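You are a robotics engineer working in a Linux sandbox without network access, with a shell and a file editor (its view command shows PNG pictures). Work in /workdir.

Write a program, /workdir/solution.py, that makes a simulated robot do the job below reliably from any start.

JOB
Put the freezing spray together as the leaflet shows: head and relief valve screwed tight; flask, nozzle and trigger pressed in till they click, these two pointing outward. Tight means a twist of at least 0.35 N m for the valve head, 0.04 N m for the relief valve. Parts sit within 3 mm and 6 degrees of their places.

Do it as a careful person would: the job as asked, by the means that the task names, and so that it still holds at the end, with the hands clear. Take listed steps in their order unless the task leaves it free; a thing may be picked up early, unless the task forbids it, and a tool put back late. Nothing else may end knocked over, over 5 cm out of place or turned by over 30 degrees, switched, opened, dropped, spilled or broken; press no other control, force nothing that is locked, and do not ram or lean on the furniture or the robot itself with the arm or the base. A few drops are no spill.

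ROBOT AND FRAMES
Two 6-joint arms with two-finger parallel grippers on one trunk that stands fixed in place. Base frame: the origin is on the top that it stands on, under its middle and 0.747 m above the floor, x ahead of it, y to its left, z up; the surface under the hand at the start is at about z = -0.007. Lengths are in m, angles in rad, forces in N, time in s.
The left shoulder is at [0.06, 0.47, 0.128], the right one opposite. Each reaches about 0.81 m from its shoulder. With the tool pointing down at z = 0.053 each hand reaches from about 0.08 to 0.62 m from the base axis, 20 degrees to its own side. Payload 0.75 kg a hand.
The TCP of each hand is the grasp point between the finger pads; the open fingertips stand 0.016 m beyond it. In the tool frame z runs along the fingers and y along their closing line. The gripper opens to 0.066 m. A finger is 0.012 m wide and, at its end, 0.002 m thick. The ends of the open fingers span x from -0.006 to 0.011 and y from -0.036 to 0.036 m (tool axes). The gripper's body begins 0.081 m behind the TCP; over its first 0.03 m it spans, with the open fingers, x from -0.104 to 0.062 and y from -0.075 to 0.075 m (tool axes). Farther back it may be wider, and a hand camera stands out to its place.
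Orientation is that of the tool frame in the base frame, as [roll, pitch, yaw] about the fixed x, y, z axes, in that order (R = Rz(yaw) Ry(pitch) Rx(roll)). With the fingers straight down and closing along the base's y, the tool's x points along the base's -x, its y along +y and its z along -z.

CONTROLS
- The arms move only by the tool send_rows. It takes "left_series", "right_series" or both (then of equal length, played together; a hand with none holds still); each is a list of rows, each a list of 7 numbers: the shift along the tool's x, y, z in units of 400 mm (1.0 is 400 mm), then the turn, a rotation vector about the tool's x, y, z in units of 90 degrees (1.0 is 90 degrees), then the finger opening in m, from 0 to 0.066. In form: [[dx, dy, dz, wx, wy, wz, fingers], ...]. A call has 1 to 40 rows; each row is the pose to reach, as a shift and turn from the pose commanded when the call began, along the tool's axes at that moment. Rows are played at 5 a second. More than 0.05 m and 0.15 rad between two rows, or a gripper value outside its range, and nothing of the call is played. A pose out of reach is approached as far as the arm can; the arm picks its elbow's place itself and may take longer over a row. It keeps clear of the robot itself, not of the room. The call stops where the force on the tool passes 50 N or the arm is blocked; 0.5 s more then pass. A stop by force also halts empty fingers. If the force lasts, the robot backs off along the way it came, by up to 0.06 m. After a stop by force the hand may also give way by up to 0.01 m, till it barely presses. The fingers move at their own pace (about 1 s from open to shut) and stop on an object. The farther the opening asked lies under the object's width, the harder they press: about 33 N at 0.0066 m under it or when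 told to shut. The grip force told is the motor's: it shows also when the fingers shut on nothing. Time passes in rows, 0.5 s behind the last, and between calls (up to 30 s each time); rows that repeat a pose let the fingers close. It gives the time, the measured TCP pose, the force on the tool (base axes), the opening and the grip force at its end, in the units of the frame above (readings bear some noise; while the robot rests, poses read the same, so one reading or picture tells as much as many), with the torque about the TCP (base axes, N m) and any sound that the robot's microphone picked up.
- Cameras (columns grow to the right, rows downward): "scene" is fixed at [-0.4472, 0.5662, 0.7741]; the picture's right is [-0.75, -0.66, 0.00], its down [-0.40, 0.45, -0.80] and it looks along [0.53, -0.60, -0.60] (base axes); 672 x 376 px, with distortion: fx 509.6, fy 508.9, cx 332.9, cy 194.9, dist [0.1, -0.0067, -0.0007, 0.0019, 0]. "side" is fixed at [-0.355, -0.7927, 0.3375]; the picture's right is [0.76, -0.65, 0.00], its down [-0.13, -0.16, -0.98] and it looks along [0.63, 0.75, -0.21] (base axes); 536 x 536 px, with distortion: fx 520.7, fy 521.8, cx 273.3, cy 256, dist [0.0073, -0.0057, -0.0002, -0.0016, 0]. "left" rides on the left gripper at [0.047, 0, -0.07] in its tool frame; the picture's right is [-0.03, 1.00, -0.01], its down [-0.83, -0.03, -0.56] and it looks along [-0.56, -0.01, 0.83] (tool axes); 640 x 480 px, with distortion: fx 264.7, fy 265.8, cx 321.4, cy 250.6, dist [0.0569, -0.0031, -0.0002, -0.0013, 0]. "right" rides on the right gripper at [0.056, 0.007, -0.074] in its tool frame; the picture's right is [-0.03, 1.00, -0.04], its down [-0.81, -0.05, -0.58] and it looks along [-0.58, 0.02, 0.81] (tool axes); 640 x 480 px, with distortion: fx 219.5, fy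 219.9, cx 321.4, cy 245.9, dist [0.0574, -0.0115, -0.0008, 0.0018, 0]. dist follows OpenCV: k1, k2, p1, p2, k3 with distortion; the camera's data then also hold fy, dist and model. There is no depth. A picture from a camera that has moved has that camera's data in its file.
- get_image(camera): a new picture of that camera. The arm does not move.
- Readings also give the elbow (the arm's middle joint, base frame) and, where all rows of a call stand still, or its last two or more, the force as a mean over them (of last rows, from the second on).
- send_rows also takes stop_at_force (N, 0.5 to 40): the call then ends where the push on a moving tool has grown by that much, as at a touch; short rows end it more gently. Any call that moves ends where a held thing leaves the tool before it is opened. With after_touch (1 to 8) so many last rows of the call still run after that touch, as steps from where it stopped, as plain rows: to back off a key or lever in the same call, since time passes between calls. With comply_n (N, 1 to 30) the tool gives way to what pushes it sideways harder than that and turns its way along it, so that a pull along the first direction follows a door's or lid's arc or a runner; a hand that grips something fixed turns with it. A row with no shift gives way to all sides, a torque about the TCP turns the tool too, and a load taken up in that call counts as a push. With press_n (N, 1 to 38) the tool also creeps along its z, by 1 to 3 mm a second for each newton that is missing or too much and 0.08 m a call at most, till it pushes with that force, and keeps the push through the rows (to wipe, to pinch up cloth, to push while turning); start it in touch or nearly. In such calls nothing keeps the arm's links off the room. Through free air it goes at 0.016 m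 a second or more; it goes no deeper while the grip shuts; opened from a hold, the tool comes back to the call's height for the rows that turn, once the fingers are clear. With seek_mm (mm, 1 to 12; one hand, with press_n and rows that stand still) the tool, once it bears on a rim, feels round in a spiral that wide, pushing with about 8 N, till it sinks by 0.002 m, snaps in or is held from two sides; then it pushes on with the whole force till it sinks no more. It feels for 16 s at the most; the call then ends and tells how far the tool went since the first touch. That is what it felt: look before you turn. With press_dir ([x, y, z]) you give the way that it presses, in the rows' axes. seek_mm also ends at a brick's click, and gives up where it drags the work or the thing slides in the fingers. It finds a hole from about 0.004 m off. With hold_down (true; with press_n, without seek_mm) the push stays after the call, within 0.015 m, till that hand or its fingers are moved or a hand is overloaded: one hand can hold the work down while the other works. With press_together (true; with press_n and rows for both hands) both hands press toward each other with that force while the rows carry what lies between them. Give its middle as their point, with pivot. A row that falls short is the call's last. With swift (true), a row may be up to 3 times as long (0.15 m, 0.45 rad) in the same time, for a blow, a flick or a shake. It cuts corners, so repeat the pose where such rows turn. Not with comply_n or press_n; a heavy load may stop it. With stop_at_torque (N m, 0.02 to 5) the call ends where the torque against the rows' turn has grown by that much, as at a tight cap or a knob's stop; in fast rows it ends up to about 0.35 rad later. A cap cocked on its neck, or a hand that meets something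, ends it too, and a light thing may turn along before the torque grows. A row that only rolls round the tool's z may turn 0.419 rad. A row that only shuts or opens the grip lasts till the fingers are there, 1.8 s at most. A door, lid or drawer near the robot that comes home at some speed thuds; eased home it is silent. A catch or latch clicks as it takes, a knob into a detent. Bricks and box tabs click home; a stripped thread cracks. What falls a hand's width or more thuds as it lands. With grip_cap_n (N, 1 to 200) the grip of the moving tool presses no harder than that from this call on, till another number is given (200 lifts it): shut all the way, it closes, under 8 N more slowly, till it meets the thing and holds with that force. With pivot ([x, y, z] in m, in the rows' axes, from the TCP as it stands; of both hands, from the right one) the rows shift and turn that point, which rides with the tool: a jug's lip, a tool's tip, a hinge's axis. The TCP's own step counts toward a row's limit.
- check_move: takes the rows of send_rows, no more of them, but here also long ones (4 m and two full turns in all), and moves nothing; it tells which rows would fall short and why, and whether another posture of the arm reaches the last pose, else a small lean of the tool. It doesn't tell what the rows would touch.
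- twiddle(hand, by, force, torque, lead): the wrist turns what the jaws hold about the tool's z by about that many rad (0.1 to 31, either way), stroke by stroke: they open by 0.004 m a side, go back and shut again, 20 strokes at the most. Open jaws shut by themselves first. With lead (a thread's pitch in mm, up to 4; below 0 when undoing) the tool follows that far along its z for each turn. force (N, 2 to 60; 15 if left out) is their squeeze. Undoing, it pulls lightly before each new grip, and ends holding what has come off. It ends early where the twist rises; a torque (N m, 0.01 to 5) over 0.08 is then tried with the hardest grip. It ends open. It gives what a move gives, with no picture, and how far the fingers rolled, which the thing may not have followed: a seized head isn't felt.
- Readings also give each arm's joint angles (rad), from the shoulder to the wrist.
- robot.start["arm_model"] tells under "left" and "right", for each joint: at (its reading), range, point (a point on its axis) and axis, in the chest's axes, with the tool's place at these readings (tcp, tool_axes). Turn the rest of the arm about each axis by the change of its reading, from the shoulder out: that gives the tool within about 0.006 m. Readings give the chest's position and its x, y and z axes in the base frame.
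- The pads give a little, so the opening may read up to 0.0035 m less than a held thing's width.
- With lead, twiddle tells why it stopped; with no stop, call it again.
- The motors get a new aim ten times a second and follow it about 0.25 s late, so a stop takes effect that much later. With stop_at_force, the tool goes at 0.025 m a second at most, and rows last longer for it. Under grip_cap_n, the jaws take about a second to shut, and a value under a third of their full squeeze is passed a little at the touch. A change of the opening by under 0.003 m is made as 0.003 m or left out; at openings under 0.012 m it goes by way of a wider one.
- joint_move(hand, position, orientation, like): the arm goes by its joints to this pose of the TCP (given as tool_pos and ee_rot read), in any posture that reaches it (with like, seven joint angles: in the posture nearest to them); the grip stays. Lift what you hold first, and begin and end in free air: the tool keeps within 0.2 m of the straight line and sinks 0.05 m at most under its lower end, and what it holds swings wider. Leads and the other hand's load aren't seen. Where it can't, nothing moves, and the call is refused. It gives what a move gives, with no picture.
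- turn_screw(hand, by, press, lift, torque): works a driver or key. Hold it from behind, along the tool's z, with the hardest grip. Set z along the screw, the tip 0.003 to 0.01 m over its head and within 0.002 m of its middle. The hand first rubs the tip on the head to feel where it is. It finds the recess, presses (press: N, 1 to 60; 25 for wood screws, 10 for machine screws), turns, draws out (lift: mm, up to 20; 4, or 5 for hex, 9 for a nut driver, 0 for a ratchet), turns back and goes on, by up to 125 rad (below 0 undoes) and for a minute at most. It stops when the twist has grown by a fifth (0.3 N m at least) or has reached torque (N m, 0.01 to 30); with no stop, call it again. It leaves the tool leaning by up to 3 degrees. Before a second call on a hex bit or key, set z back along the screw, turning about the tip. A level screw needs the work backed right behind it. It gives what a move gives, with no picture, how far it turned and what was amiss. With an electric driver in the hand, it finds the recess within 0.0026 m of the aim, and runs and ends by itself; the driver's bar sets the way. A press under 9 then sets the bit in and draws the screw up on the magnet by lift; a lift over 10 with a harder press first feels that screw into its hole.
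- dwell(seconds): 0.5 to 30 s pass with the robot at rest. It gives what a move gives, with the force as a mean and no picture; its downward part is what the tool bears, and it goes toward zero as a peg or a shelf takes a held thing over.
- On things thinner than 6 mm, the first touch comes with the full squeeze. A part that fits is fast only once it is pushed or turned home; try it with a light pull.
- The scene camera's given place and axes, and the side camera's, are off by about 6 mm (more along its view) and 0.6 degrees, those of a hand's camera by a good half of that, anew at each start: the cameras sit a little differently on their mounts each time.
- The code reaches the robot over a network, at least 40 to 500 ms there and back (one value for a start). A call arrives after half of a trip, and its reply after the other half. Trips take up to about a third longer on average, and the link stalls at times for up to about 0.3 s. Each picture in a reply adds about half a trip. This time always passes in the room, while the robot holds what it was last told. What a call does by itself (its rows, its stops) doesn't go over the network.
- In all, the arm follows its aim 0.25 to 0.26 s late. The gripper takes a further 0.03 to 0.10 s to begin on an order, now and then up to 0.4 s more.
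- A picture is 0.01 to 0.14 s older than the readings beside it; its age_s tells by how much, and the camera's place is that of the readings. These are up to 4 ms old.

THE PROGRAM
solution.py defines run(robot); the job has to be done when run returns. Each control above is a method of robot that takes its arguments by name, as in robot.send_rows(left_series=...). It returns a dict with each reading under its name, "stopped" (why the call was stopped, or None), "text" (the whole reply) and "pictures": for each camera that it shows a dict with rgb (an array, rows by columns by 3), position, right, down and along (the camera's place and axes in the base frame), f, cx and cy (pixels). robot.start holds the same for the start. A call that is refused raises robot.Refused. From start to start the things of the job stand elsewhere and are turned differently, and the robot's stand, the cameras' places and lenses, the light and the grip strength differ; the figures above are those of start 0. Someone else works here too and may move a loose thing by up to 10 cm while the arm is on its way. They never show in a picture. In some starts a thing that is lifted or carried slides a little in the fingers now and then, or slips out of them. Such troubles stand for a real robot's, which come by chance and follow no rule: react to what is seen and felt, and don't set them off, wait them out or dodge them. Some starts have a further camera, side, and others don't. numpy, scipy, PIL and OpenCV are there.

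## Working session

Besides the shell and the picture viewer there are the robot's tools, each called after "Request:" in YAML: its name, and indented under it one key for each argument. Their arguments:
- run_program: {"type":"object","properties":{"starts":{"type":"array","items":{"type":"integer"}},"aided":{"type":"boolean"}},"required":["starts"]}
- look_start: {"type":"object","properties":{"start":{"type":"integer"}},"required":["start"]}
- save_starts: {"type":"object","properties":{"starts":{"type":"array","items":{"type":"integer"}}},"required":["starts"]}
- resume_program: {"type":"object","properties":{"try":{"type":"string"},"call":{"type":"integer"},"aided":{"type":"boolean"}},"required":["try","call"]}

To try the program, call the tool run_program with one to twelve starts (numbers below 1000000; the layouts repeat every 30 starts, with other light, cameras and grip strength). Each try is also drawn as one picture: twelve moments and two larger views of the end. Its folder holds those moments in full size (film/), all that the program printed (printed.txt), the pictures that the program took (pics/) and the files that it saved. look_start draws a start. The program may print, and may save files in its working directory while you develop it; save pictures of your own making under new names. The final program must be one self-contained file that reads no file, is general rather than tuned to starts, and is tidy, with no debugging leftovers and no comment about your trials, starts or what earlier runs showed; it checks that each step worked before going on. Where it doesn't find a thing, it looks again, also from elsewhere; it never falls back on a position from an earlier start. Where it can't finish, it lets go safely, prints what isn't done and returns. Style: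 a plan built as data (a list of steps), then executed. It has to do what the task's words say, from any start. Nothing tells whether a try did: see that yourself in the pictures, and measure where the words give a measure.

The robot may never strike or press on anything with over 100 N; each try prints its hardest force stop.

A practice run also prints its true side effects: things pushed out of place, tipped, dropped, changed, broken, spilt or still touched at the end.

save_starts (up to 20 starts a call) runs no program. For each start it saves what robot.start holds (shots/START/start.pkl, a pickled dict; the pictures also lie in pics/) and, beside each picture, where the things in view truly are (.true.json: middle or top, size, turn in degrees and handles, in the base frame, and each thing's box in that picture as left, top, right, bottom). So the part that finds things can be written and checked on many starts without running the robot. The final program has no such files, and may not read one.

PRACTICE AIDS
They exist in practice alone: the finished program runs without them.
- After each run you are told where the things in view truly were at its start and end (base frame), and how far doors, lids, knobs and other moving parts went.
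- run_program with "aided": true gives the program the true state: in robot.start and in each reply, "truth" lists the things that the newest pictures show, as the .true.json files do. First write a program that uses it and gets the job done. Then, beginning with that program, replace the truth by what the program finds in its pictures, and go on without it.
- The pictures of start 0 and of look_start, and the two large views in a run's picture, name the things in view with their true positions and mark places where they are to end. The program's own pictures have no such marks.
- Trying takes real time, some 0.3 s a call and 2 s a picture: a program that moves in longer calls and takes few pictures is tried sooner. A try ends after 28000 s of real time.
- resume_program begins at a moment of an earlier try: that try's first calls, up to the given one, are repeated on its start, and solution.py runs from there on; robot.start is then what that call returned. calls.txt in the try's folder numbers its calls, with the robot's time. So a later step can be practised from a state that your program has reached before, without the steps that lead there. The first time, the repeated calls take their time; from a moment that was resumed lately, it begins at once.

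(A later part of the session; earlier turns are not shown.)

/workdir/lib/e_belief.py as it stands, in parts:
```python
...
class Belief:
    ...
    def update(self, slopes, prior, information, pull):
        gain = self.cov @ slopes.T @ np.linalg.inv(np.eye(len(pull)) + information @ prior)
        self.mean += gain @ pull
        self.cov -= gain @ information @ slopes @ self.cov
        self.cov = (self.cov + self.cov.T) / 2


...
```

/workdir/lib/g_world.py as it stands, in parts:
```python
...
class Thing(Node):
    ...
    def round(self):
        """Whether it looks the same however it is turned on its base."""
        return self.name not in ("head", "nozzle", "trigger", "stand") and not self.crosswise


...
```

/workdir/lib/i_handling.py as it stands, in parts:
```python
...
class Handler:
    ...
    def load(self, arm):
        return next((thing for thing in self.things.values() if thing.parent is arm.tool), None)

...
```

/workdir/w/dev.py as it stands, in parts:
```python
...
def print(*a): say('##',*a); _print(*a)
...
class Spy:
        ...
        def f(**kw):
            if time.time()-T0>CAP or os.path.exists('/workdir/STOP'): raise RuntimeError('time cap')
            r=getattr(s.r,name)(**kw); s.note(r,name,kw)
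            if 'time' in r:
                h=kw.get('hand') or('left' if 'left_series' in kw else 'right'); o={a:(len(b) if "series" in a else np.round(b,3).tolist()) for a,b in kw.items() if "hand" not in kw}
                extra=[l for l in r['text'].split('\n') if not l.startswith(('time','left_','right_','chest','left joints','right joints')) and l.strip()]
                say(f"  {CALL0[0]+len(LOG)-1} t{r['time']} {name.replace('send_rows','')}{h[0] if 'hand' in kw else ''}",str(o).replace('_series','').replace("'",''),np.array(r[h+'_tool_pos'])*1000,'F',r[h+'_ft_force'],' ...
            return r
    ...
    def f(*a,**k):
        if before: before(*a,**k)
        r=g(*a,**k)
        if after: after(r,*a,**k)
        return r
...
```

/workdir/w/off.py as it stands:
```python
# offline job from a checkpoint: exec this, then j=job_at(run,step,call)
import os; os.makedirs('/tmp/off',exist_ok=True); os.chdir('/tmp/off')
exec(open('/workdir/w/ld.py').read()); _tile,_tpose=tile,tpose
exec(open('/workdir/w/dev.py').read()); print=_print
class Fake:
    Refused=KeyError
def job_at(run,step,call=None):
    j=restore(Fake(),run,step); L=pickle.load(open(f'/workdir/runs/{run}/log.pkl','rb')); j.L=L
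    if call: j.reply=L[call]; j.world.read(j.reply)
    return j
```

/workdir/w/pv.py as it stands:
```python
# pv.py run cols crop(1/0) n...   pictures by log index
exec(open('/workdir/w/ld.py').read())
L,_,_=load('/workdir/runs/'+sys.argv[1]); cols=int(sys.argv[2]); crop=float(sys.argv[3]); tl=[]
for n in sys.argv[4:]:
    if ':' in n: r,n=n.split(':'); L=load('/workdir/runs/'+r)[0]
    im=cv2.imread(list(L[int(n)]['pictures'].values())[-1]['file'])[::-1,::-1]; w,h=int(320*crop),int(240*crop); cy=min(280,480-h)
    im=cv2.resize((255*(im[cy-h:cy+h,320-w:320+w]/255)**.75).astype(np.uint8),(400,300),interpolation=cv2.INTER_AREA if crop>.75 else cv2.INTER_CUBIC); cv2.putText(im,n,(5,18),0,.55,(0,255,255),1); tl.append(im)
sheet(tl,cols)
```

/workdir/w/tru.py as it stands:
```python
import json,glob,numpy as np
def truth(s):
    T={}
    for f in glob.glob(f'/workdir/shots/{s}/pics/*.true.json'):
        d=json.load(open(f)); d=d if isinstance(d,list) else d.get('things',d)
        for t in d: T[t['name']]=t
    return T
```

View /workdir/w/a.png

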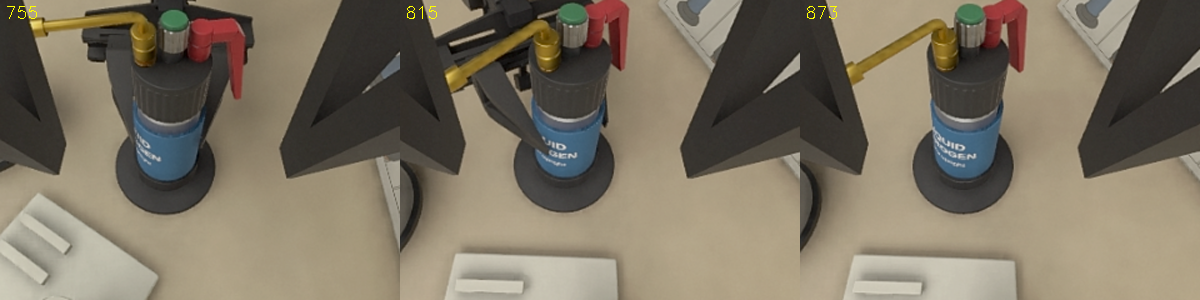

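```bash
cd /workdir && export OMP_NUM_THREADS=1 OPENBLAS_NUM_THREADS=1 && cat > w/ty.py <<'E'
import glob,re,sys,pickle,numpy as np
W=lambda a:(a+180)%360-180
for p in sorted(sum([glob.glob(f'runs/{a}*') for a in sys.argv[1:]],[])):
    L=pickle.load(open(p+'/log.pkl','rb')); T={}; S=[]
    for x in L: T.update({k['name']:k for k in x.get('truth',[])}); S.append(dict(T))
    snaps=[i for i,x in enumerate(L) if 'snap' in str(x.get('heard')) and i>300][-2:]
    if len(snaps)<2 or not T: continue
    out=p[-3:]
    for i,n in zip(snaps,('spray trigger','spray nozzle')):
        j=max(k for k in range(i) if L[k]['call']=='get_image'); h=lambda k:S[k]['valve head']['yaw']
        out+=f" | {n[6]} {'held' if L[i-1]['right_gripper_force']>20 and L[i-1]['left_gripper_force']>20 else 'push'} n{i-j}"+''.join(f" {W(S[k][n]['yaw']-h(k)):+.0f}/t{S[k][n].get('tilt')}" for k in(j,i-1,i,i+3,len(L)-1))+f" dh{W(h(i)-h(j)):+.0f}"
    print(out,f"dz {1000*(T['spray nozzle']['centre'][2]-T['valve head']['centre'][2])/(T['spray parts stand']['size'][0]/.22):.1f}")
E
python w/ty.py 089 090 091 092 093;  awk '/^== 15/{f=1} /^== 16/{f=0} f' runs/095_start291/log.txt | awk '/^in hand/{f=1} f' | grep -v -E "fit .* (foot|sleeve|flask|valve|ring|tube|stand|nozzle) " | sed -E 's/ T \[[^]]*\]//' | cut -c1-110; awk '/^== 16/{f=1} f' runs/095_start291/log.txt | grep "fit .* trigger" | cut -c1-100
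```

```text
213 | t held n19 -2/t2 -2/t3 -2/t3 -2/t0 -2/t0 dh+0 | n held n19 -1/t1 -1/t1 -2/t2 -2/t2 -1/t2 dh+1 dz 32.7
214 | t held n13 -1/t1 -2/t1 -2/t0 -2/t0 -1/t0 dh+1 | n held n25 +0/t0 -1/t4 -4/t4 -4/t3 -3/t3 dh+3 dz 32.4
216 | t held n17 -1/t1 -3/t2 -3/t2 -3/t0 -2/t0 dh+1 | n held n9 -1/t1 -1/t1 -1/t1 -1/t1 +0/t1 dh+0 dz 33.2
219 | t held n12 +1/t1 +0/t1 +0/t0 +0/t0 +0/t0 dh+1 | n held n17 -1/t1 +0/t6 +0/t6 +0/t5 -1/t4 dh+0 dz 31.3
229 | t held n13 -2/t2 -2/t2 -2/t2 -2/t0 -3/t0 dh+0 | n held n20 +0/t1 -1/t2 -4/t2 -4/t1 -4/t1 dh+3 dz 32.2
in hand trigger swing 32 [ 0.5  0.2 -0.5] [ 0.9 -0.6] op -0.8
  706 t1129.8  {right: 16} [152.6 -46.2 179.5] F [-4.3, -19.2, -8.0] op11.9 g31.9
    fit 707r trigger sup0.93 seen0.87 len383 m1.1 [-0.   0.   0.4 -0.1  0.7 -0.1]
    fit 707r head sup0.93 seen0.50 len317 m1.2 [-0.2  0.1 -0.4 -0.2 -0.4 -0. ]
  708 t1133.4  {right: 7} [120.6   9.  198.2] F [-2.0, -26.4, -10.2] op11.9 g32.5
    fit 709r trigger sup0.87 seen0.88 len387 m2.1 [ 0.3  0.1  1.2 -0.1  0.8  0.1]
    fit 709r trigger sup0.88 seen0.88 len387 m2.0 [ 0.5  0.1  1.7 -0.2  1.   0.1]
    fit 709r trigger sup0.88 seen0.88 len387 m2.0 [ 0.5  0.1  1.7 -0.2  1.   0.1]
    fit 709r head sup0.95 seen0.41 len225 m1.1 [ 0.2 -0.2 -0.3 -0.   0.2 -0. ]
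  710 t1136.1  {right: 4} [121.3   9.  169.7] F [3.4, 27.9, 5.7] op11.9 g31.9
  711 t1137.3  {right: 2} [121.3   9.  169.9] F [1.1, 17.0, 1.6] op11.9 g31.8
    fit 712r trigger sup0.90 seen0.89 len392 m1.9 [ 0.5  0.   0.7  0.  -0.1  0.1]
    fit 712r trigger sup0.89 seen0.89 len396 m1.2 [ 0.6  0.   0.7  0.  -0.2  0.2]
    fit 712r trigger sup0.89 seen0.89 len396 m1.2 [ 0.6  0.   0.7  0.  -0.2  0.2]
    fit 712r head sup0.84 seen0.40 len243 m0.7 [-0.1 -0.2 -0.3 -0.1  0.   0. ]
  713 t1139.7  {right: 2} [121.6   9.9 168.6] F [2.9, 23.0, 5.3] op11.9 g31.7
  714 t1140.9  {right: 2} [122.    9.2 166.1] F [2.3, 19.7, 7.3] op11.9 g32.1
  715 t1142.0  {right: 2} [122.3   9.  162.7] F [1.6, 11.7, 7.0] op11.9 g31.8
  716 t1143.2  {right: 2} [122.1   9.8 160.2] F [1.1, 7.7, 8.4] op11.9 g32.0
  717 t1144.3  {right: 2} [122.3  10.3 159.8] F [1.8, 17.9, 18.2] op11.9 g31.6
  718 t1145.5  {right: 2} [122.4  10.4 159.8] F [1.8, 19.6, 20.5] op11.9 g32.0
sink left 2.7 False
  719 t1147.0  {right: 3} [122.5  10.7 159.8] F [1.1, 17.4, 23.1] op11.9 g32.0
  720 t1148.4  {right: 3} [122.6  10.7 159.8] F [-0.3, 1.1, 17.4] op11.9 g32.2
  721 t1149.7  {right: 3} [122.6  10.8 159.7] F [1.0, -1.5, 19.6] op11.9 g31.5
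  722 t1151.0  {right: 3} [122.6  10.8 159.6] F [1.9, 15.6, 30.4] op11.9 g31.6
  723 t1152.4  {right: 3} [122.7  10.5 158.7] F [0.0, -4.4, 22.1] op11.9 g31.8 heard: snap
  724 t1153.7  {right: 3} [122.6  10.6 158.7] F [-1.4, -9.8, 1.7] op11.9 g31.6
  725 t1155.3  {right: 4} [123.2  10.5 158.7] F [-1.3, -11.6, -7.4] op27.9 g0.0
  726 t1157.0  {right: 5} [123.9  10.7 194.4] F [-2.8, -23.1, -10.7] op27.9 g0.2
  727 t1162.2  {right: 22} [102.4 -81.1 192.8] F [3.9, 19.3, 5.5] op27.9 g0.0
  728 t1163.8  {right: 4} [102.6 -81.1 192.8] F [-1.1, -0.3, -1.1] op65.9 g0.1
    fit 729r head sup0.79 seen0.73 len323 m1.8 [-0.6  0.1 -0.5  0.4 -0.5  0.7]
    fit 729r trigger sup0.85 seen0.89 len241 m1.1 [-0.1  0.8 -0.5  0.1  0.1  0.2]
yaw -0.4 
seen trigger[ 0.1 -0.1 -0. ]t0 /  
    fit 750r trigger sup0.81 seen0.24 len55 m0.9 [ 0.1 -0.2 -0.   0.1  0.1 -1. ]
    fit 754r trigger sup0.83 seen0.33 len81 m0.9 [ 0.   0.1 -0.4 -0.   0.  -0.4]
    fit 774r trigger sup0.90 seen0.93 len241 m0.8 [ 0.1  0.2 -0.3  0.1  0.1 -0.7]
    fit 777r trigger sup0.85 seen0.76 len190 m1.1 [-0.1  0.3  0.1 -0.1 -0.1 -0.2]
    fit 780r trigger sup0.83 seen0.71 len205 m2.0 [-0.1  0.4  0.  -0.  -0.   0.2]
    fit 782r trigger sup0.78 seen0.54 len206 m2.4 [ 0.  -0.5 -0.   0.1 -0.  -2. ]
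    fit 809r trigger sup0.89 seen0.92 len235 m1.2 [ 0.2  0.6 -0.2  0.1 -0.1  0.6]Traceback (most recent call last):
  File "/workdir/w/ty.py", line 11, in <module>
    out+=f" | {n[6]} {'held' if L[i-1]['right_gripper_force']>20 and L[i-1]['left_gripper_force']>20 else 'push'} n{i-j}"+''.join(f" {W(S[k][n]['yaw']-h(k)):+.0f}/t{S[k][n].get('tilt')}" for k in(j,i-1,i,i+3,len(L)-1))+f" dh{W(h(i)-h(j)):+.0f}"
                                ~~~~~~^^^^^^^^^^^^^^^^^^^^^^^
KeyError: 'right_gripper_force'
```

```bash
cd /workdir && export OMP_NUM_THREADS=1 OPENBLAS_NUM_THREADS=1 && sed -i "s/L\[i-1\]\['right_gripper_force'\]>20 and L\[i-1\]/L[i]['right_gripper_force']>20 and L[i]/" w/ty.py && python w/ty.py 08 09; for d in runs/095*; do echo -n "${d: -3} "; awk '/^== 17/{f=1} /^== 18/{f=0} f&&/fit .* trigger/{gsub(/[][]/,""); printf "%s(%s) ",$NF,$4}' $d/log.txt; echo; done
```

```text
173 | t held n16 -1/t1 +0/t1 +0/t1 +0/t0 +0/t0 dh+0 | n held n13 +0/t0 +0/t1 +0/t1 -1/t1 -1/t1 dh+0 dz 32.2
252 0.5(sup0.86) -0.(sup0.85) 0.1(sup0.70) 
280 0.2(sup0.91) 0.(sup0.89) 0.5(sup0.79) 
283 0.6(sup0.85) -0.(sup0.70) 0.5(sup0.76) 
284 1.2(sup0.82) 0.4(sup0.81) 1.2(sup0.80) 
285 0.5(sup0.87) -0.2(sup0.87) 1.4(sup0.79) 
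287 -0.1(sup0.83) -0.(sup0.81) -0.1(sup0.64) 
288 0.4(sup0.86) -0.1(sup0.85) 0.4(sup0.89) 
291 -0.2(sup0.85) 0.2(sup0.83) -2.(sup0.78) 
292 -0.4(sup0.83) -0.2(sup0.82) -0.2(sup0.23) 
296 Traceback (most recent call last):
  File "/workdir/w/ty.py", line 4, in <module>
    L=pickle.load(open(p+'/log.pkl','rb')); T={}; S=[]
                  ~~~~^^^^^^^^^^^^^^^^^^^
FileNotFoundError: [Errno 2] No such file or directory: 'runs/082_start0/log.pkl'
```

```bash
cd /workdir && export OMP_NUM_THREADS=1 OPENBLAS_NUM_THREADS=1 && sed -i "s/glob.glob(f'runs\/{a}\*')/[q[:-8] for q in glob.glob(f'runs\/{a}*\/log.pkl')]/" w/ty.py && python w/ty.py 083 084 085 086 087 088 089 09 | sed 's/ held//g'; python w/pv.py 095_start291 3 0.45 712 780 782
```

```text
205 | t n11 -1/t0 -1/t0 -1/t0 -1/t0 -1/t0 dh+0 | n n16 +0/t0 +0/t0 +0/t0 +0/t0 +0/t0 dh+0 dz 32.6
213 | t n19 -2/t2 -2/t3 -2/t3 -2/t0 -2/t0 dh+0 | n n19 -1/t1 -1/t1 -2/t2 -2/t2 -1/t2 dh+1 dz 32.7
214 | t n13 -1/t1 -2/t1 -2/t0 -2/t0 -1/t0 dh+1 | n n25 +0/t0 -1/t4 -4/t4 -4/t3 -3/t3 dh+3 dz 32.4
216 | t n17 -1/t1 -3/t2 -3/t2 -3/t0 -2/t0 dh+1 | n n9 -1/t1 -1/t1 -1/t1 -1/t1 +0/t1 dh+0 dz 33.2
219 | t n12 +1/t1 +0/t1 +0/t0 +0/t0 +0/t0 dh+1 | n n17 -1/t1 +0/t6 +0/t6 +0/t5 -1/t4 dh+0 dz 31.3
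229 | t n13 -2/t2 -2/t2 -2/t2 -2/t0 -3/t0 dh+0 | n n20 +0/t1 -1/t2 -4/t2 -4/t1 -4/t1 dh+3 dz 32.2
239 | t n8 -6/t0 -3/t0 -1/t0 +0/t0 +169/t100 dh-5 | n n1 +90/t0 +90/t0 +90/t0 +90/t0 +90/t0 dh+0 dz -92.3
239 | t n31 -1/t2 -1/t2 -1/t2 -1/t0 -1/t0 dh+0 | n n18 +0/t0 +0/t0 +0/t0 +0/t0 +0/t0 dh+0 dz 33.5
240 | t n7 -2/t2 -2/t2 -2/t0 -2/t0 -2/t0 dh+0 | n push n6 +0/t9 +0/t1 +0/t1 +0/t1 +0/t1 dh+0 dz 33.2
241 | t n16 -3/t2 -3/t2 -3/t2 -3/t0 -3/t0 dh+0 | n n15 +1/t0 -1/t1 -5/t1 -5/t1 -5/t1 dh+6 dz 32.9
245 | t n25 -3/t2 -3/t2 -3/t2 -3/t0 -4/t0 dh+0 | n n16 +0/t0 -2/t3 -5/t2 -5/t2 -6/t2 dh+5 dz 31.3
248 | t n12 +1/t3 +0/t4 +0/t1 +0/t0 +1/t0 dh+0 | n n15 +0/t1 +1/t7 +0/t6 +0/t4 +1/t3 dh+0 dz 32.0
251 | t n22 -5/t22 -3/t0 -3/t0 -3/t0 -2/t0 dh+1 | n push n7 -2/t1 -1/t0 -1/t0 +0/t0 +0/t0 dh-2 dz 32.5
256 | t n15 +0/t3 +0/t3 +0/t2 -1/t0 +0/t0 dh+0 | n n16 +0/t1 +1/t6 +1/t6 +1/t6 +1/t4 dh+0 dz 31.7
260 | t n8 -2/t3 -1/t2 -1/t1 -1/t0 -1/t0 dh+0 | n n18 +0/t0 -1/t5 -1/t5 -2/t4 -2/t3 dh+0 dz 32.2
```

View /workdir/w/a.png

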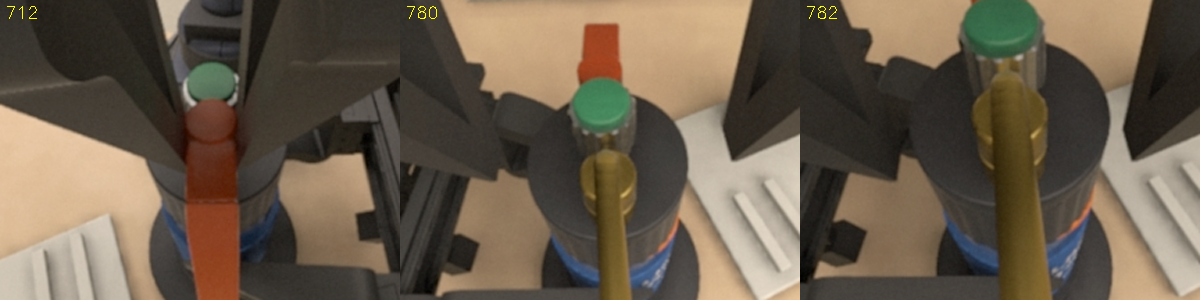

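```bash
cd /workdir && export OMP_NUM_THREADS=1 OPENBLAS_NUM_THREADS=1 && cat > w/ty2.py <<'E'
import glob,re,sys,pickle,numpy as np
W=lambda a:(a+180)%360-180
for a in sys.argv[2:]:
    p=glob.glob(f'runs/09[23]_start{a}')[-1]
    L=pickle.load(open(p+'/log.pkl','rb')); T={}; S=[]
    for x in L: T.update({k['name']:k for k in x.get('truth',[])}); S.append(dict(T))
    w=int(sys.argv[1]); i=[i for i,x in enumerate(L) if 'snap' in str(x.get('heard'))][w]; n=('spray trigger','spray nozzle')[w]
    j=max(k for k in range(i) if L[k]['call']=='get_image'); side='left' if 'left_series' in L[i]['kw'] else 'right'; k0=max(j+1,i-10)
    y=np.radians(S[j][n]['yaw']); R=np.array([[np.cos(y),np.sin(y),0],[-np.sin(y),np.cos(y),0],[0,0,1]]); print(a,side,'yaw',S[j][n]['yaw'])
    for k in range(k0,i+2):
        d=lambda m:W(S[k][m]['yaw']-S[j][m]['yaw'])
        print('  ',(R@(np.array(L[k][side+'_tool_pos'])-L[k0][side+'_tool_pos'])*1000).round(1),f"roll{np.degrees(L[k][side+'_ee_rot'][2]-L[k0][side+'_ee_rot'][2]):.1f} Fz{L[k][side+'_ft_force'][2]:.0f} head{d('valve head'):.0f}/t{S[k]['valve head']['tilt']} flask{d('spray flask'):.0f} foot{d('spray foot'):.0f} part{d(n):.0f}/t{S[k][n]['tilt']}",(R@(np.array(S[k]['valve head']['centre'])-S[j]['valve head']['centre'])*1000).round(),'*'*(k==i))
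E
python w/ty2.py -1 241 245 229 256; cat > w/ty3.py <<'E'
import glob,re,sys,pickle,numpy as np
W=lambda a:(a+180)%360-180
for p in sorted(glob.glob('runs/09[123]*')):
    L=pickle.load(open(p+'/log.pkl','rb')); T={}; S=[]
    for x in L: T.update({k['name']:k for k in x.get('truth',[])}); S.append(dict(T))
    snaps=[i for i,x in enumerate(L) if 'snap' in str(x.get('heard')) and i>300][-2:]
    if len(snaps)<2 or not T or '092_start239' in p: continue
    F=pickle.load(open(p+'/fits.pkl','rb')); out=p[-3:]
    for i,n in zip(snaps,('trigger','nozzle')):
        j=max(k for k in range(i) if L[k]['call']=='get_image'); f=[f for f in F if f['n']==j][-1]; B={b[0]:b[1] for b in f['bodies']}; y=lambda m:np.degrees(np.arctan2(B[m][1,0],B[m][0,0]))
        out+=f" | {n} {f['side']} y{S[j]['valve head']['yaw']:.0f} head err {W(y('head')-S[j]['valve head']['yaw']):+.1f} part err {W(y(n)+180*(n=='trigger')-S[j]['spray '+n]['yaw']):+.1f} stand {W(y('stand')-S[j]['spray parts stand']['yaw']):+.1f}"
    print(out)
E
python w/ty3.py
```

```text
241 right yaw -170.0
   [0. 0. 0.] roll0.0 Fz9 head0/t0 flask0 foot0 part0/t1 [0. 0. 0.] 
   [ 0.1 -0.  -1. ] roll-0.1 Fz11 head0/t0 flask0 foot0 part0/t0 [0. 0. 0.] 
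   [ 0.   0.1 -1. ] roll-0.1 Fz4 head0/t0 flask0 foot0 part0/t0 [0. 0. 0.] 
   [ 0.   0.2 -1.1] roll-0.1 Fz7 head0/t0 flask0 foot0 part0/t0 [0. 0. 0.] 
   [ 0.2  0.5 -1.6] roll-0.1 Fz18 head0/t0 flask0 foot0 part0/t0 [0. 0. 0.] 
   [ 0.2  0.7 -2.4] roll-0.1 Fz2 head1/t0 flask0 foot0 part0/t1 [0. 0. 0.] 
   [ 0.3  1.  -2.7] roll-0.1 Fz22 head1/t0 flask0 foot0 part0/t1 [0. 0. 0.] 
   [ 0.3  1.  -3.1] roll-0.1 Fz25 head1/t0 flask0 foot0 part0/t1 [0. 0. 0.] 
   [ 0.3  1.1 -3.3] roll-0.1 Fz19 head1/t0 flask0 foot0 part0/t1 [0. 0. 0.] 
   [ 0.8  1.8 -4.1] roll-0.1 Fz14 head2/t0 flask0 foot0 part0/t1 [0. 0. 0.] 
   [ 0.9  2.3 -7.7] roll0.1 Fz26 head6/t0 flask0 foot0 part0/t1 [ 1. -0.  1.] *
   [ 0.6  2.6 -7.3] roll0.1 Fz-13 head6/t0 flask0 foot1 part0/t1 [0. 0. 1.] 
245 right yaw -150.0
   [0. 0. 0.] roll0.0 Fz13 head0/t0 flask0 foot0 part0/t1 [0. 0. 0.] 
   [-0.  -0.1 -0.5] roll0.0 Fz11 head0/t0 flask0 foot0 part0/t1 [0. 0. 0.] 
   [ 0.   0.  -0.4] roll0.0 Fz2 head0/t0 flask0 foot0 part0/t1 [0. 0. 0.] 
   [ 0.1  0.3 -0.5] roll0.0 Fz2 head0/t0 flask0 foot0 part0/t1 [0. 0. 0.] 
   [ 0.3  0.6 -0.8] roll0.0 Fz17 head0/t0 flask0 foot0 part0/t1 [0. 0. 0.] 
   [ 0.4  0.7 -0.9] roll0.0 Fz18 head0/t0 flask0 foot0 part0/t1 [0. 0. 0.] 
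   [-0.   0.6 -1.8] roll0.0 Fz22 head0/t0 flask0 foot0 part0/t1 [0. 0. 0.] 
   [ 0.2  0.9 -2.2] roll0.0 Fz15 head0/t0 flask0 foot0 part0/t1 [0. 0. 0.] 
   [ 1.2  1.5 -3. ] roll0.0 Fz12 head1/t0 flask0 foot0 part0/t3 [0. 0. 0.] 
   [ 1.4  1.8 -3.5] roll0.0 Fz25 head2/t0 flask0 foot0 part0/t3 [0. 1. 0.] 
   [ 1.4  2.6 -7.2] roll0.0 Fz22 head5/t0 flask0 foot0 part0/t2 [0. 1. 0.] *
   [ 1.2  2.7 -6.9] roll0.0 Fz0 head5/t0 flask0 foot0 part0/t2 [0. 1. 0.] 
229 right yaw -170.0
   [0. 0. 0.] roll0.0 Fz17 head0/t0 flask0 foot0 part0/t1 [0. 0. 0.] 
   [0. 0. 0.] roll0.1 Fz9 head0/t0 flask0 foot0 part0/t1 [0. 0. 0.] 
   [ 0.1 -0.  -0.1] roll0.1 Fz15 head0/t0 flask0 foot0 part0/t1 [0. 0. 0.] 
   [ 0.1 -0.  -0.2] roll0.1 Fz16 head0/t0 flask0 foot0 part0/t1 [0. 0. 0.] 
   [ 0.   0.1 -0.2] roll0.0 Fz17 head0/t0 flask0 foot0 part0/t1 [0. 0. 0.] 
   [ 0.   0.1 -0.2] roll-0.1 Fz12 head0/t0 flask0 foot0 part0/t1 [0. 0. 0.] 
   [-0.   0.4 -1.1] roll-0.2 Fz12 head0/t0 flask0 foot0 part0/t1 [0. 0. 0.] 
   [ 0.1  0.5 -1.3] roll-0.3 Fz17 head0/t0 flask0 foot0 part0/t1 [0. 0. 0.] 
   [ 0.1  0.6 -1.6] roll-0.3 Fz22 head0/t0 flask0 foot0 part0/t2 [0. 0. 0.] 
   [-0.1  0.8 -1.9] roll-0.5 Fz25 head0/t0 flask0 foot0 part-1/t2 [0. 0. 0.] 
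   [ 0.1  1.4 -6.8] roll-0.5 Fz20 head3/t0 flask0 foot0 part-1/t2 [0. 1. 0.] *
   [-0.3  1.6 -7. ] roll-0.6 Fz-11 head3/t0 flask0 foot0 part-1/t1 [0. 1. 0.] 
256 right yaw -169.0
   [0. 0. 0.] roll0.0 Fz18 head0/t0 flask0 foot0 part0/t0 [0. 0. 0.] 
   [-0.  -0.1  0. ] roll0.0 Fz12 head0/t0 flask0 foot0 part0/t0 [0. 0. 0.] 
   [-0.1 -0.3 -0.1] roll0.0 Fz17 head0/t0 flask0 foot0 part0/t0 [0. 0. 0.] 
   [-0.5 -0.5 -0.7] roll0.0 Fz19 head0/t0 flask0 foot0 part0/t1 [0. 0. 0.] 
   [-0.5 -0.4 -0.6] roll0.0 Fz11 head0/t0 flask0 foot0 part0/t1 [0. 0. 0.] 
   [-0.5 -0.3 -0.5] roll0.0 Fz15 head0/t0 flask0 foot0 part0/t1 [0. 0. 0.] 
   [-0.4 -0.2 -0.3] roll0.0 Fz19 head0/t0 flask0 foot0 part0/t1 [0. 0. 0.] 
   [-0.1 -0.1 -0.6] roll0.0 Fz20 head0/t0 flask0 foot0 part0/t1 [0. 0. 0.] 
   [ 2.1  0.4 -1.7] roll0.0 Fz23 head0/t0 flask0 foot0 part1/t6 [0. 0. 0.] 
   [ 2.3  0.6 -1.8] roll0.0 Fz24 head0/t0 flask0 foot0 part1/t6 [0. 0. 0.] 
   [ 2.4  0.6 -5.7] roll0.1 Fz28 head0/t0 flask0 foot0 part1/t6 [0. 0. 0.] *
   [ 2.4  0.6 -5.8] roll0.1 Fz1 head0/t0 flask0 foot0 part1/t6 [0. 0. 1.] 
213 | trigger right y-165 head err -1.6 part err +0.5 stand -1.2 | nozzle right y-165 head err -1.2 part err -0.6 stand -1.3
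214 | trigger right y-162 head err -0.4 part err +0.5 stand -0.3 | nozzle right y-161 head err -0.6 part err -0.7 stand -0.3
216 | trigger right y-166 head err -0.9 part err +0.8 stand +0.8 | nozzle right y-165 head err +0.0 part err +1.0 stand +0.3
219 | trigger right y-155 head err +1.0 part err +0.1 stand +0.5 | nozzle right y-154 head err -0.2 part err +0.5 stand +0.1
229 | trigger right y-170 head err -0.9 part err +0.9 stand -0.7 | nozzle right y-170 head err -0.3 part err -0.3 stand +0.2
239 | trigger right y-168 head err -0.9 part err -0.1 stand +1.3 | nozzle right y-168 head err +0.8 part err +0.9 stand -0.0
240 | trigger right y-168 head err -0.7 part err +1.2 stand +0.5 | nozzle right y-168 head err +0.4 part err +0.5 stand +0.3
241 | trigger right y-171 head err -0.7 part err +2.2 stand +0.2 | nozzle right y-171 head err +0.6 part err -0.3 stand +0.0
245 | trigger right y-150 head err -0.2 part err +2.5 stand -0.1 | nozzle right y-150 head err +0.3 part err -0.1 stand -0.3
248 | trigger right y-157 head err +0.1 part err -0.5 stand -0.2 | nozzle right y-157 head err -0.3 part err -0.0 stand -0.4
251 | trigger right y21 head err -0.4 part err +1.5 stand +0.6 | nozzle right y23 head err -0.5 part err -0.4 stand +0.2
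256 | trigger right y-169 head err +0.1 part err +0.1 stand +0.3 | nozzle right y-169 head err +0.5 part err +0.3 stand +0.2
260 | trigger right y-169 head err -0.6 part err +1.3 stand -0.1 | nozzle right y-169 head err +0.2 part err +0.2 stand -0.4
```

```bash
cd /workdir && export OMP_NUM_THREADS=1 OPENBLAS_NUM_THREADS=1 && cat w/dry.py w/plan30.py; for s in 287 296; do echo "--- $s"; grep -B14 "fingers missed the valve" runs/095_start$s/log.txt | grep -v -E "fit .* (foot|sleeve|flask|ring|tube|stand|nozzle) " | cut -c1-150; done; awk '/^== 13/{f=1} /^== 14/{f=0} f&&/^turn/{printf "%s%s ", $3,$4} f&&/^(##|in hand|sink)/{print}' runs/095_start287/log.txt | cut -c1-300
```

```text
import sys; sys.path.insert(0,'/workdir/w')
from replay import *
import traceback
def dry(run,step):
    G,j,r,L=replay(run,step); globals().update({k:v for k,v in G.items() if k[0]!='_' and k not in('print','run')})
    def call(control,**kw):
        for a in j.arms:
            if kw.get('hand')==a.side: q=np.delete(kw['like'],2)
            elif a.side+'_series' in kw:
                q=a.aim; P=a.tool.linkage.forward(q)[0]
                for row in kw[a.side+'_series']:
                    q=a.tool.linkage.solve(P@frame(np.array(row[:3])*.4,rot(np.array(row[3:6])*np.pi/2)),q); assert q is not None
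            else: continue
            q=2*q-a.aim_for(q,q-a.aim); P=a.tool.linkage.forward(q)[0]; j.reply=dict(j.reply); j.n+=1
            j.reply.update({a.side+'_joint angles':np.insert(q,2,0),a.side+'_tool_pos':P[:3,3],a.side+'_ee_rot':Rotation.from_matrix(P[:3,:3]).as_euler('xyz'),a.side+'_opening':a.fingers or j.width(j.cur),'stopped':None,'text':''})
        j.world.read(j.reply); return j.reply
    j.n=0; j.call=call; j.look=lambda a,*N:dict.fromkeys(N,.4); j.check_hold=lambda a,n,*N:dict.fromkeys(N,.4); j.review=lambda *a:True
    return j
if __name__=='__main__':
  import numpy; rng=numpy.random.default_rng(0)
  for name,step in(('tube',6),('trigger',12),('nozzle',13),('valve',10)):
    for k in range(3):
        j=dry('078_start138',step); t=j.things[name]; j.cur=name; a=j.worker
        t.put(j.world.table,frame([rng.uniform(.22,.3),rng.uniform(-.25,0),.008],rot(Z*rng.uniform(0,7))@rot(X*(-1)**k*np.pi/2)),spread(1,1))
        g=j.grasp(a,name); P=j.perch(a,name,g).pose@g; q=a.tool.joints_for(P)
        print(name,f'swing {a.swing(t.pose@g)/DEG:.0f} ',None if q is None else q/DEG,end=' ')
        try: j.fetch(name); print('ok',j.n)
        except Exception as e: print('FAIL',j.n,[f'{f.name}:{f.lineno}' for f in traceback.extract_tb(e.__traceback__)][1:],e)
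exec(open('/workdir/w/off.py').read()); exec(open('/workdir/w/tru.py').read())
def setup(s):
    f=Fake(); f.start=pickle.load(open(f'/workdir/shots/{s}/start.pkl','rb')); j=Job(f); T=truth(s); w=j.world
    if not all(n in T for n in NAMES.values()): return None
    k=T['spray parts stand']['size'][0]/.22; w.belief.mean[w.size[0]]=np.log(k/.97); w.table.nominal=frame(T['spray parts stand']['foot_top_z'][0]*Z)
    for n,t in j.things.items(): t.put(w.table,inverse(w.table.pose)@_tpose(T,n,k),spread(1,1))
    side=j.things['stand'].pose[1,3]-j.things['flask'].pose[1,3]; j.holder,j.worker=sorted(j.arms,key=lambda a:a.sign*side)
    return j
if __name__=='__main__':
  for s in map(int,sys.argv[1:]):
    j=setup(s); o=[]
    if not j: print(s,'-'); continue
    for n in PARTS:
        arm=j.worker if n in RESTS else j.holder; t=j.things[n]; t0=time.time(); p=t.pose@j.grasp(arm,n); R=j.world.relief(arm.tool,t)
        hand=apply(p,arm.tool.body(opening=j.gape(n)).shape.points*MM); lack=R.lack(hand[hand[:,2]>p[2,3]],0.002).max()
        lf=truth(s).get('leaflet'); gap=1
        if lf:
            q=apply(inverse(frame([*lf['centre'][:2],0],rot(Z*(lf['yaw']+90)*DEG))),hand); a,b,c=lf['size']; gap=np.maximum(abs(q[:,1])-a/2,-b/2*(1-q[:,2]/c)-q[:,0]).min()
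        if gap<.04: o.append(f'{n} LEAF{gap*1000:.0f}')
        if arm.strain(p)>2.5 or lack>-.002 or n=='ring': o.append(f"j{arm.tool.joints_for(p)[5]/DEG:.0f} "+f"{n} s{arm.swing(p)/DEG:.0f} l{-p[2,0]/DEG:.0f} r{p[2,1]/DEG:.0f} c{arm.strain(p):.1f}"+(f' HIT{lack*1000:.0f}' if lack>-.002 else ''))
        t.parent=None
    print(s,*o,sep=' | ')
--- 287
  1010 t1351.6  {right: 3, grip_cap_n: 24} [125.2  -4.  177.8] F [-0.2, 3.1, 0.5] T [-0.38, 0.07, 0.09] op16.0 g20.0
turn valve 30: 9 hold 5  
  1011 t1353.3  {right: 3, grip_cap_n: 24} [124.6  -2.7 178. ] F [-2.4, -13.8, -6.1] T [0.52, -0.08, -0.02] op15.6 g18.7
turn valve 30: -2 hold 8  
  1012 t1356.5  {right: 8, grip_cap_n: 200} [124.9  -3.3 177.9] F [0.6, 9.5, 3.3] T [-0.37, 0.13, -0.05] op32.7 g0.0
    fit 1013r head sup0.86 seen0.70 len419 m0.9 [ 0.1  0.3  0.  -0.2  0.1 -3. ]
    fit 1013r valve sup0.93 seen1.00 len115 m0.5 [ 0.   0.1  0.  -0.1  0.   0. ]
  1014 t1359.5  {right: 5, grip_cap_n: 24} [124.1  -3.6 178.2] F [0.1, 0.4, -0.3] T [-0.36, -0.03, 0.18] op16.5 g18.4
turn valve 30: 18 hold 6  
  1015 t1361.3  {right: 3, grip_cap_n: 24} [122.4  -2.5 178.3] F [-4.2, -14.8, -5.7] T [0.46, -0.18, -0.01] op14.8 g19.9
turn valve 30: -1 hold 7  
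  1016 t1363.0  {right: 3, grip_cap_n: 24} [122.8  -1.  178.9] F [-0.1, 10.5, 1.2] T [-0.26, 0.06, 0.12] op11.6 g19.1
## Setback (screw the relief valve on tight): the fingers missed the valve
--- 296
  589 t1045.0  {right: 3, grip_cap_n: 24} [126.6 -11.8 168.3] F [0.0, -4.7, -0.4] T [-0.3, 0.08, 0.03] op15.1 g21.0
turn valve 30: 3 hold 4  
  590 t1046.5  {right: 3, grip_cap_n: 24} [126.8 -11.6 168.3] F [-1.1, -6.8, -2.0] T [0.04, 0.06, 0.06] op15.1 g21.2
turn valve 30: 6 hold 8  
  591 t1049.2  {right: 8, grip_cap_n: 200} [126.6 -12.1 168.3] F [-0.1, -1.2, -2.4] T [0.3, -0.13, -0.04] op31.1 g0.0
    fit 592r head sup0.90 seen0.75 len432 m0.8 [ 0.1  0.3 -0.  -0.2  0.   0.1]
    fit 592r valve sup0.91 seen1.00 len108 m0.1 [-0.  0.  0. -0. -0. -0.]
  593 t1053.7  {right: 5, grip_cap_n: 24} [126.8 -11.5 168.3] F [1.8, 9.4, 3.6] T [-0.39, 0.11, 0.08] op15.7 g20.1
turn valve 30: 8 hold 4  
  594 t1055.7  {right: 3, grip_cap_n: 24} [124.3  -9.3 168.9] F [-0.7, 4.6, 0.8] T [0.27, -0.03, 0.13] op14.6 g19.0
turn valve 30: 13 hold 9  
  595 t1057.7  {right: 3, grip_cap_n: 24} [124.9  -8.1 169.4] F [0.0, 8.9, 0.0] T [0.29, 0.13, 0.09] op11.3 g19.1
## Setback (screw the relief valve on tight): the fingers missed the valve
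in hand valve swing -30 [ 0.9  0.1 -0.1] [-0.2 -0.1] op -0.3
sink left 0.3 False
90:8 90:3 90:3 90:8 90:1 90:3 90:2 90:7 90:9 30:3 30:6 30:2 30:4 30:0 30:1 30:3 30:8 30:4 30:5 30:5 30:1 30:6 30:3 30:2 30:4 30:9 30:-2 30:18 30:-1 ## Setback (screw the relief valve on tight): the fingers missed the valve
30:18 30:15 0:0 2:6 2:7 2:1 2:1 2:4 2:0 2:12 2:19 
```

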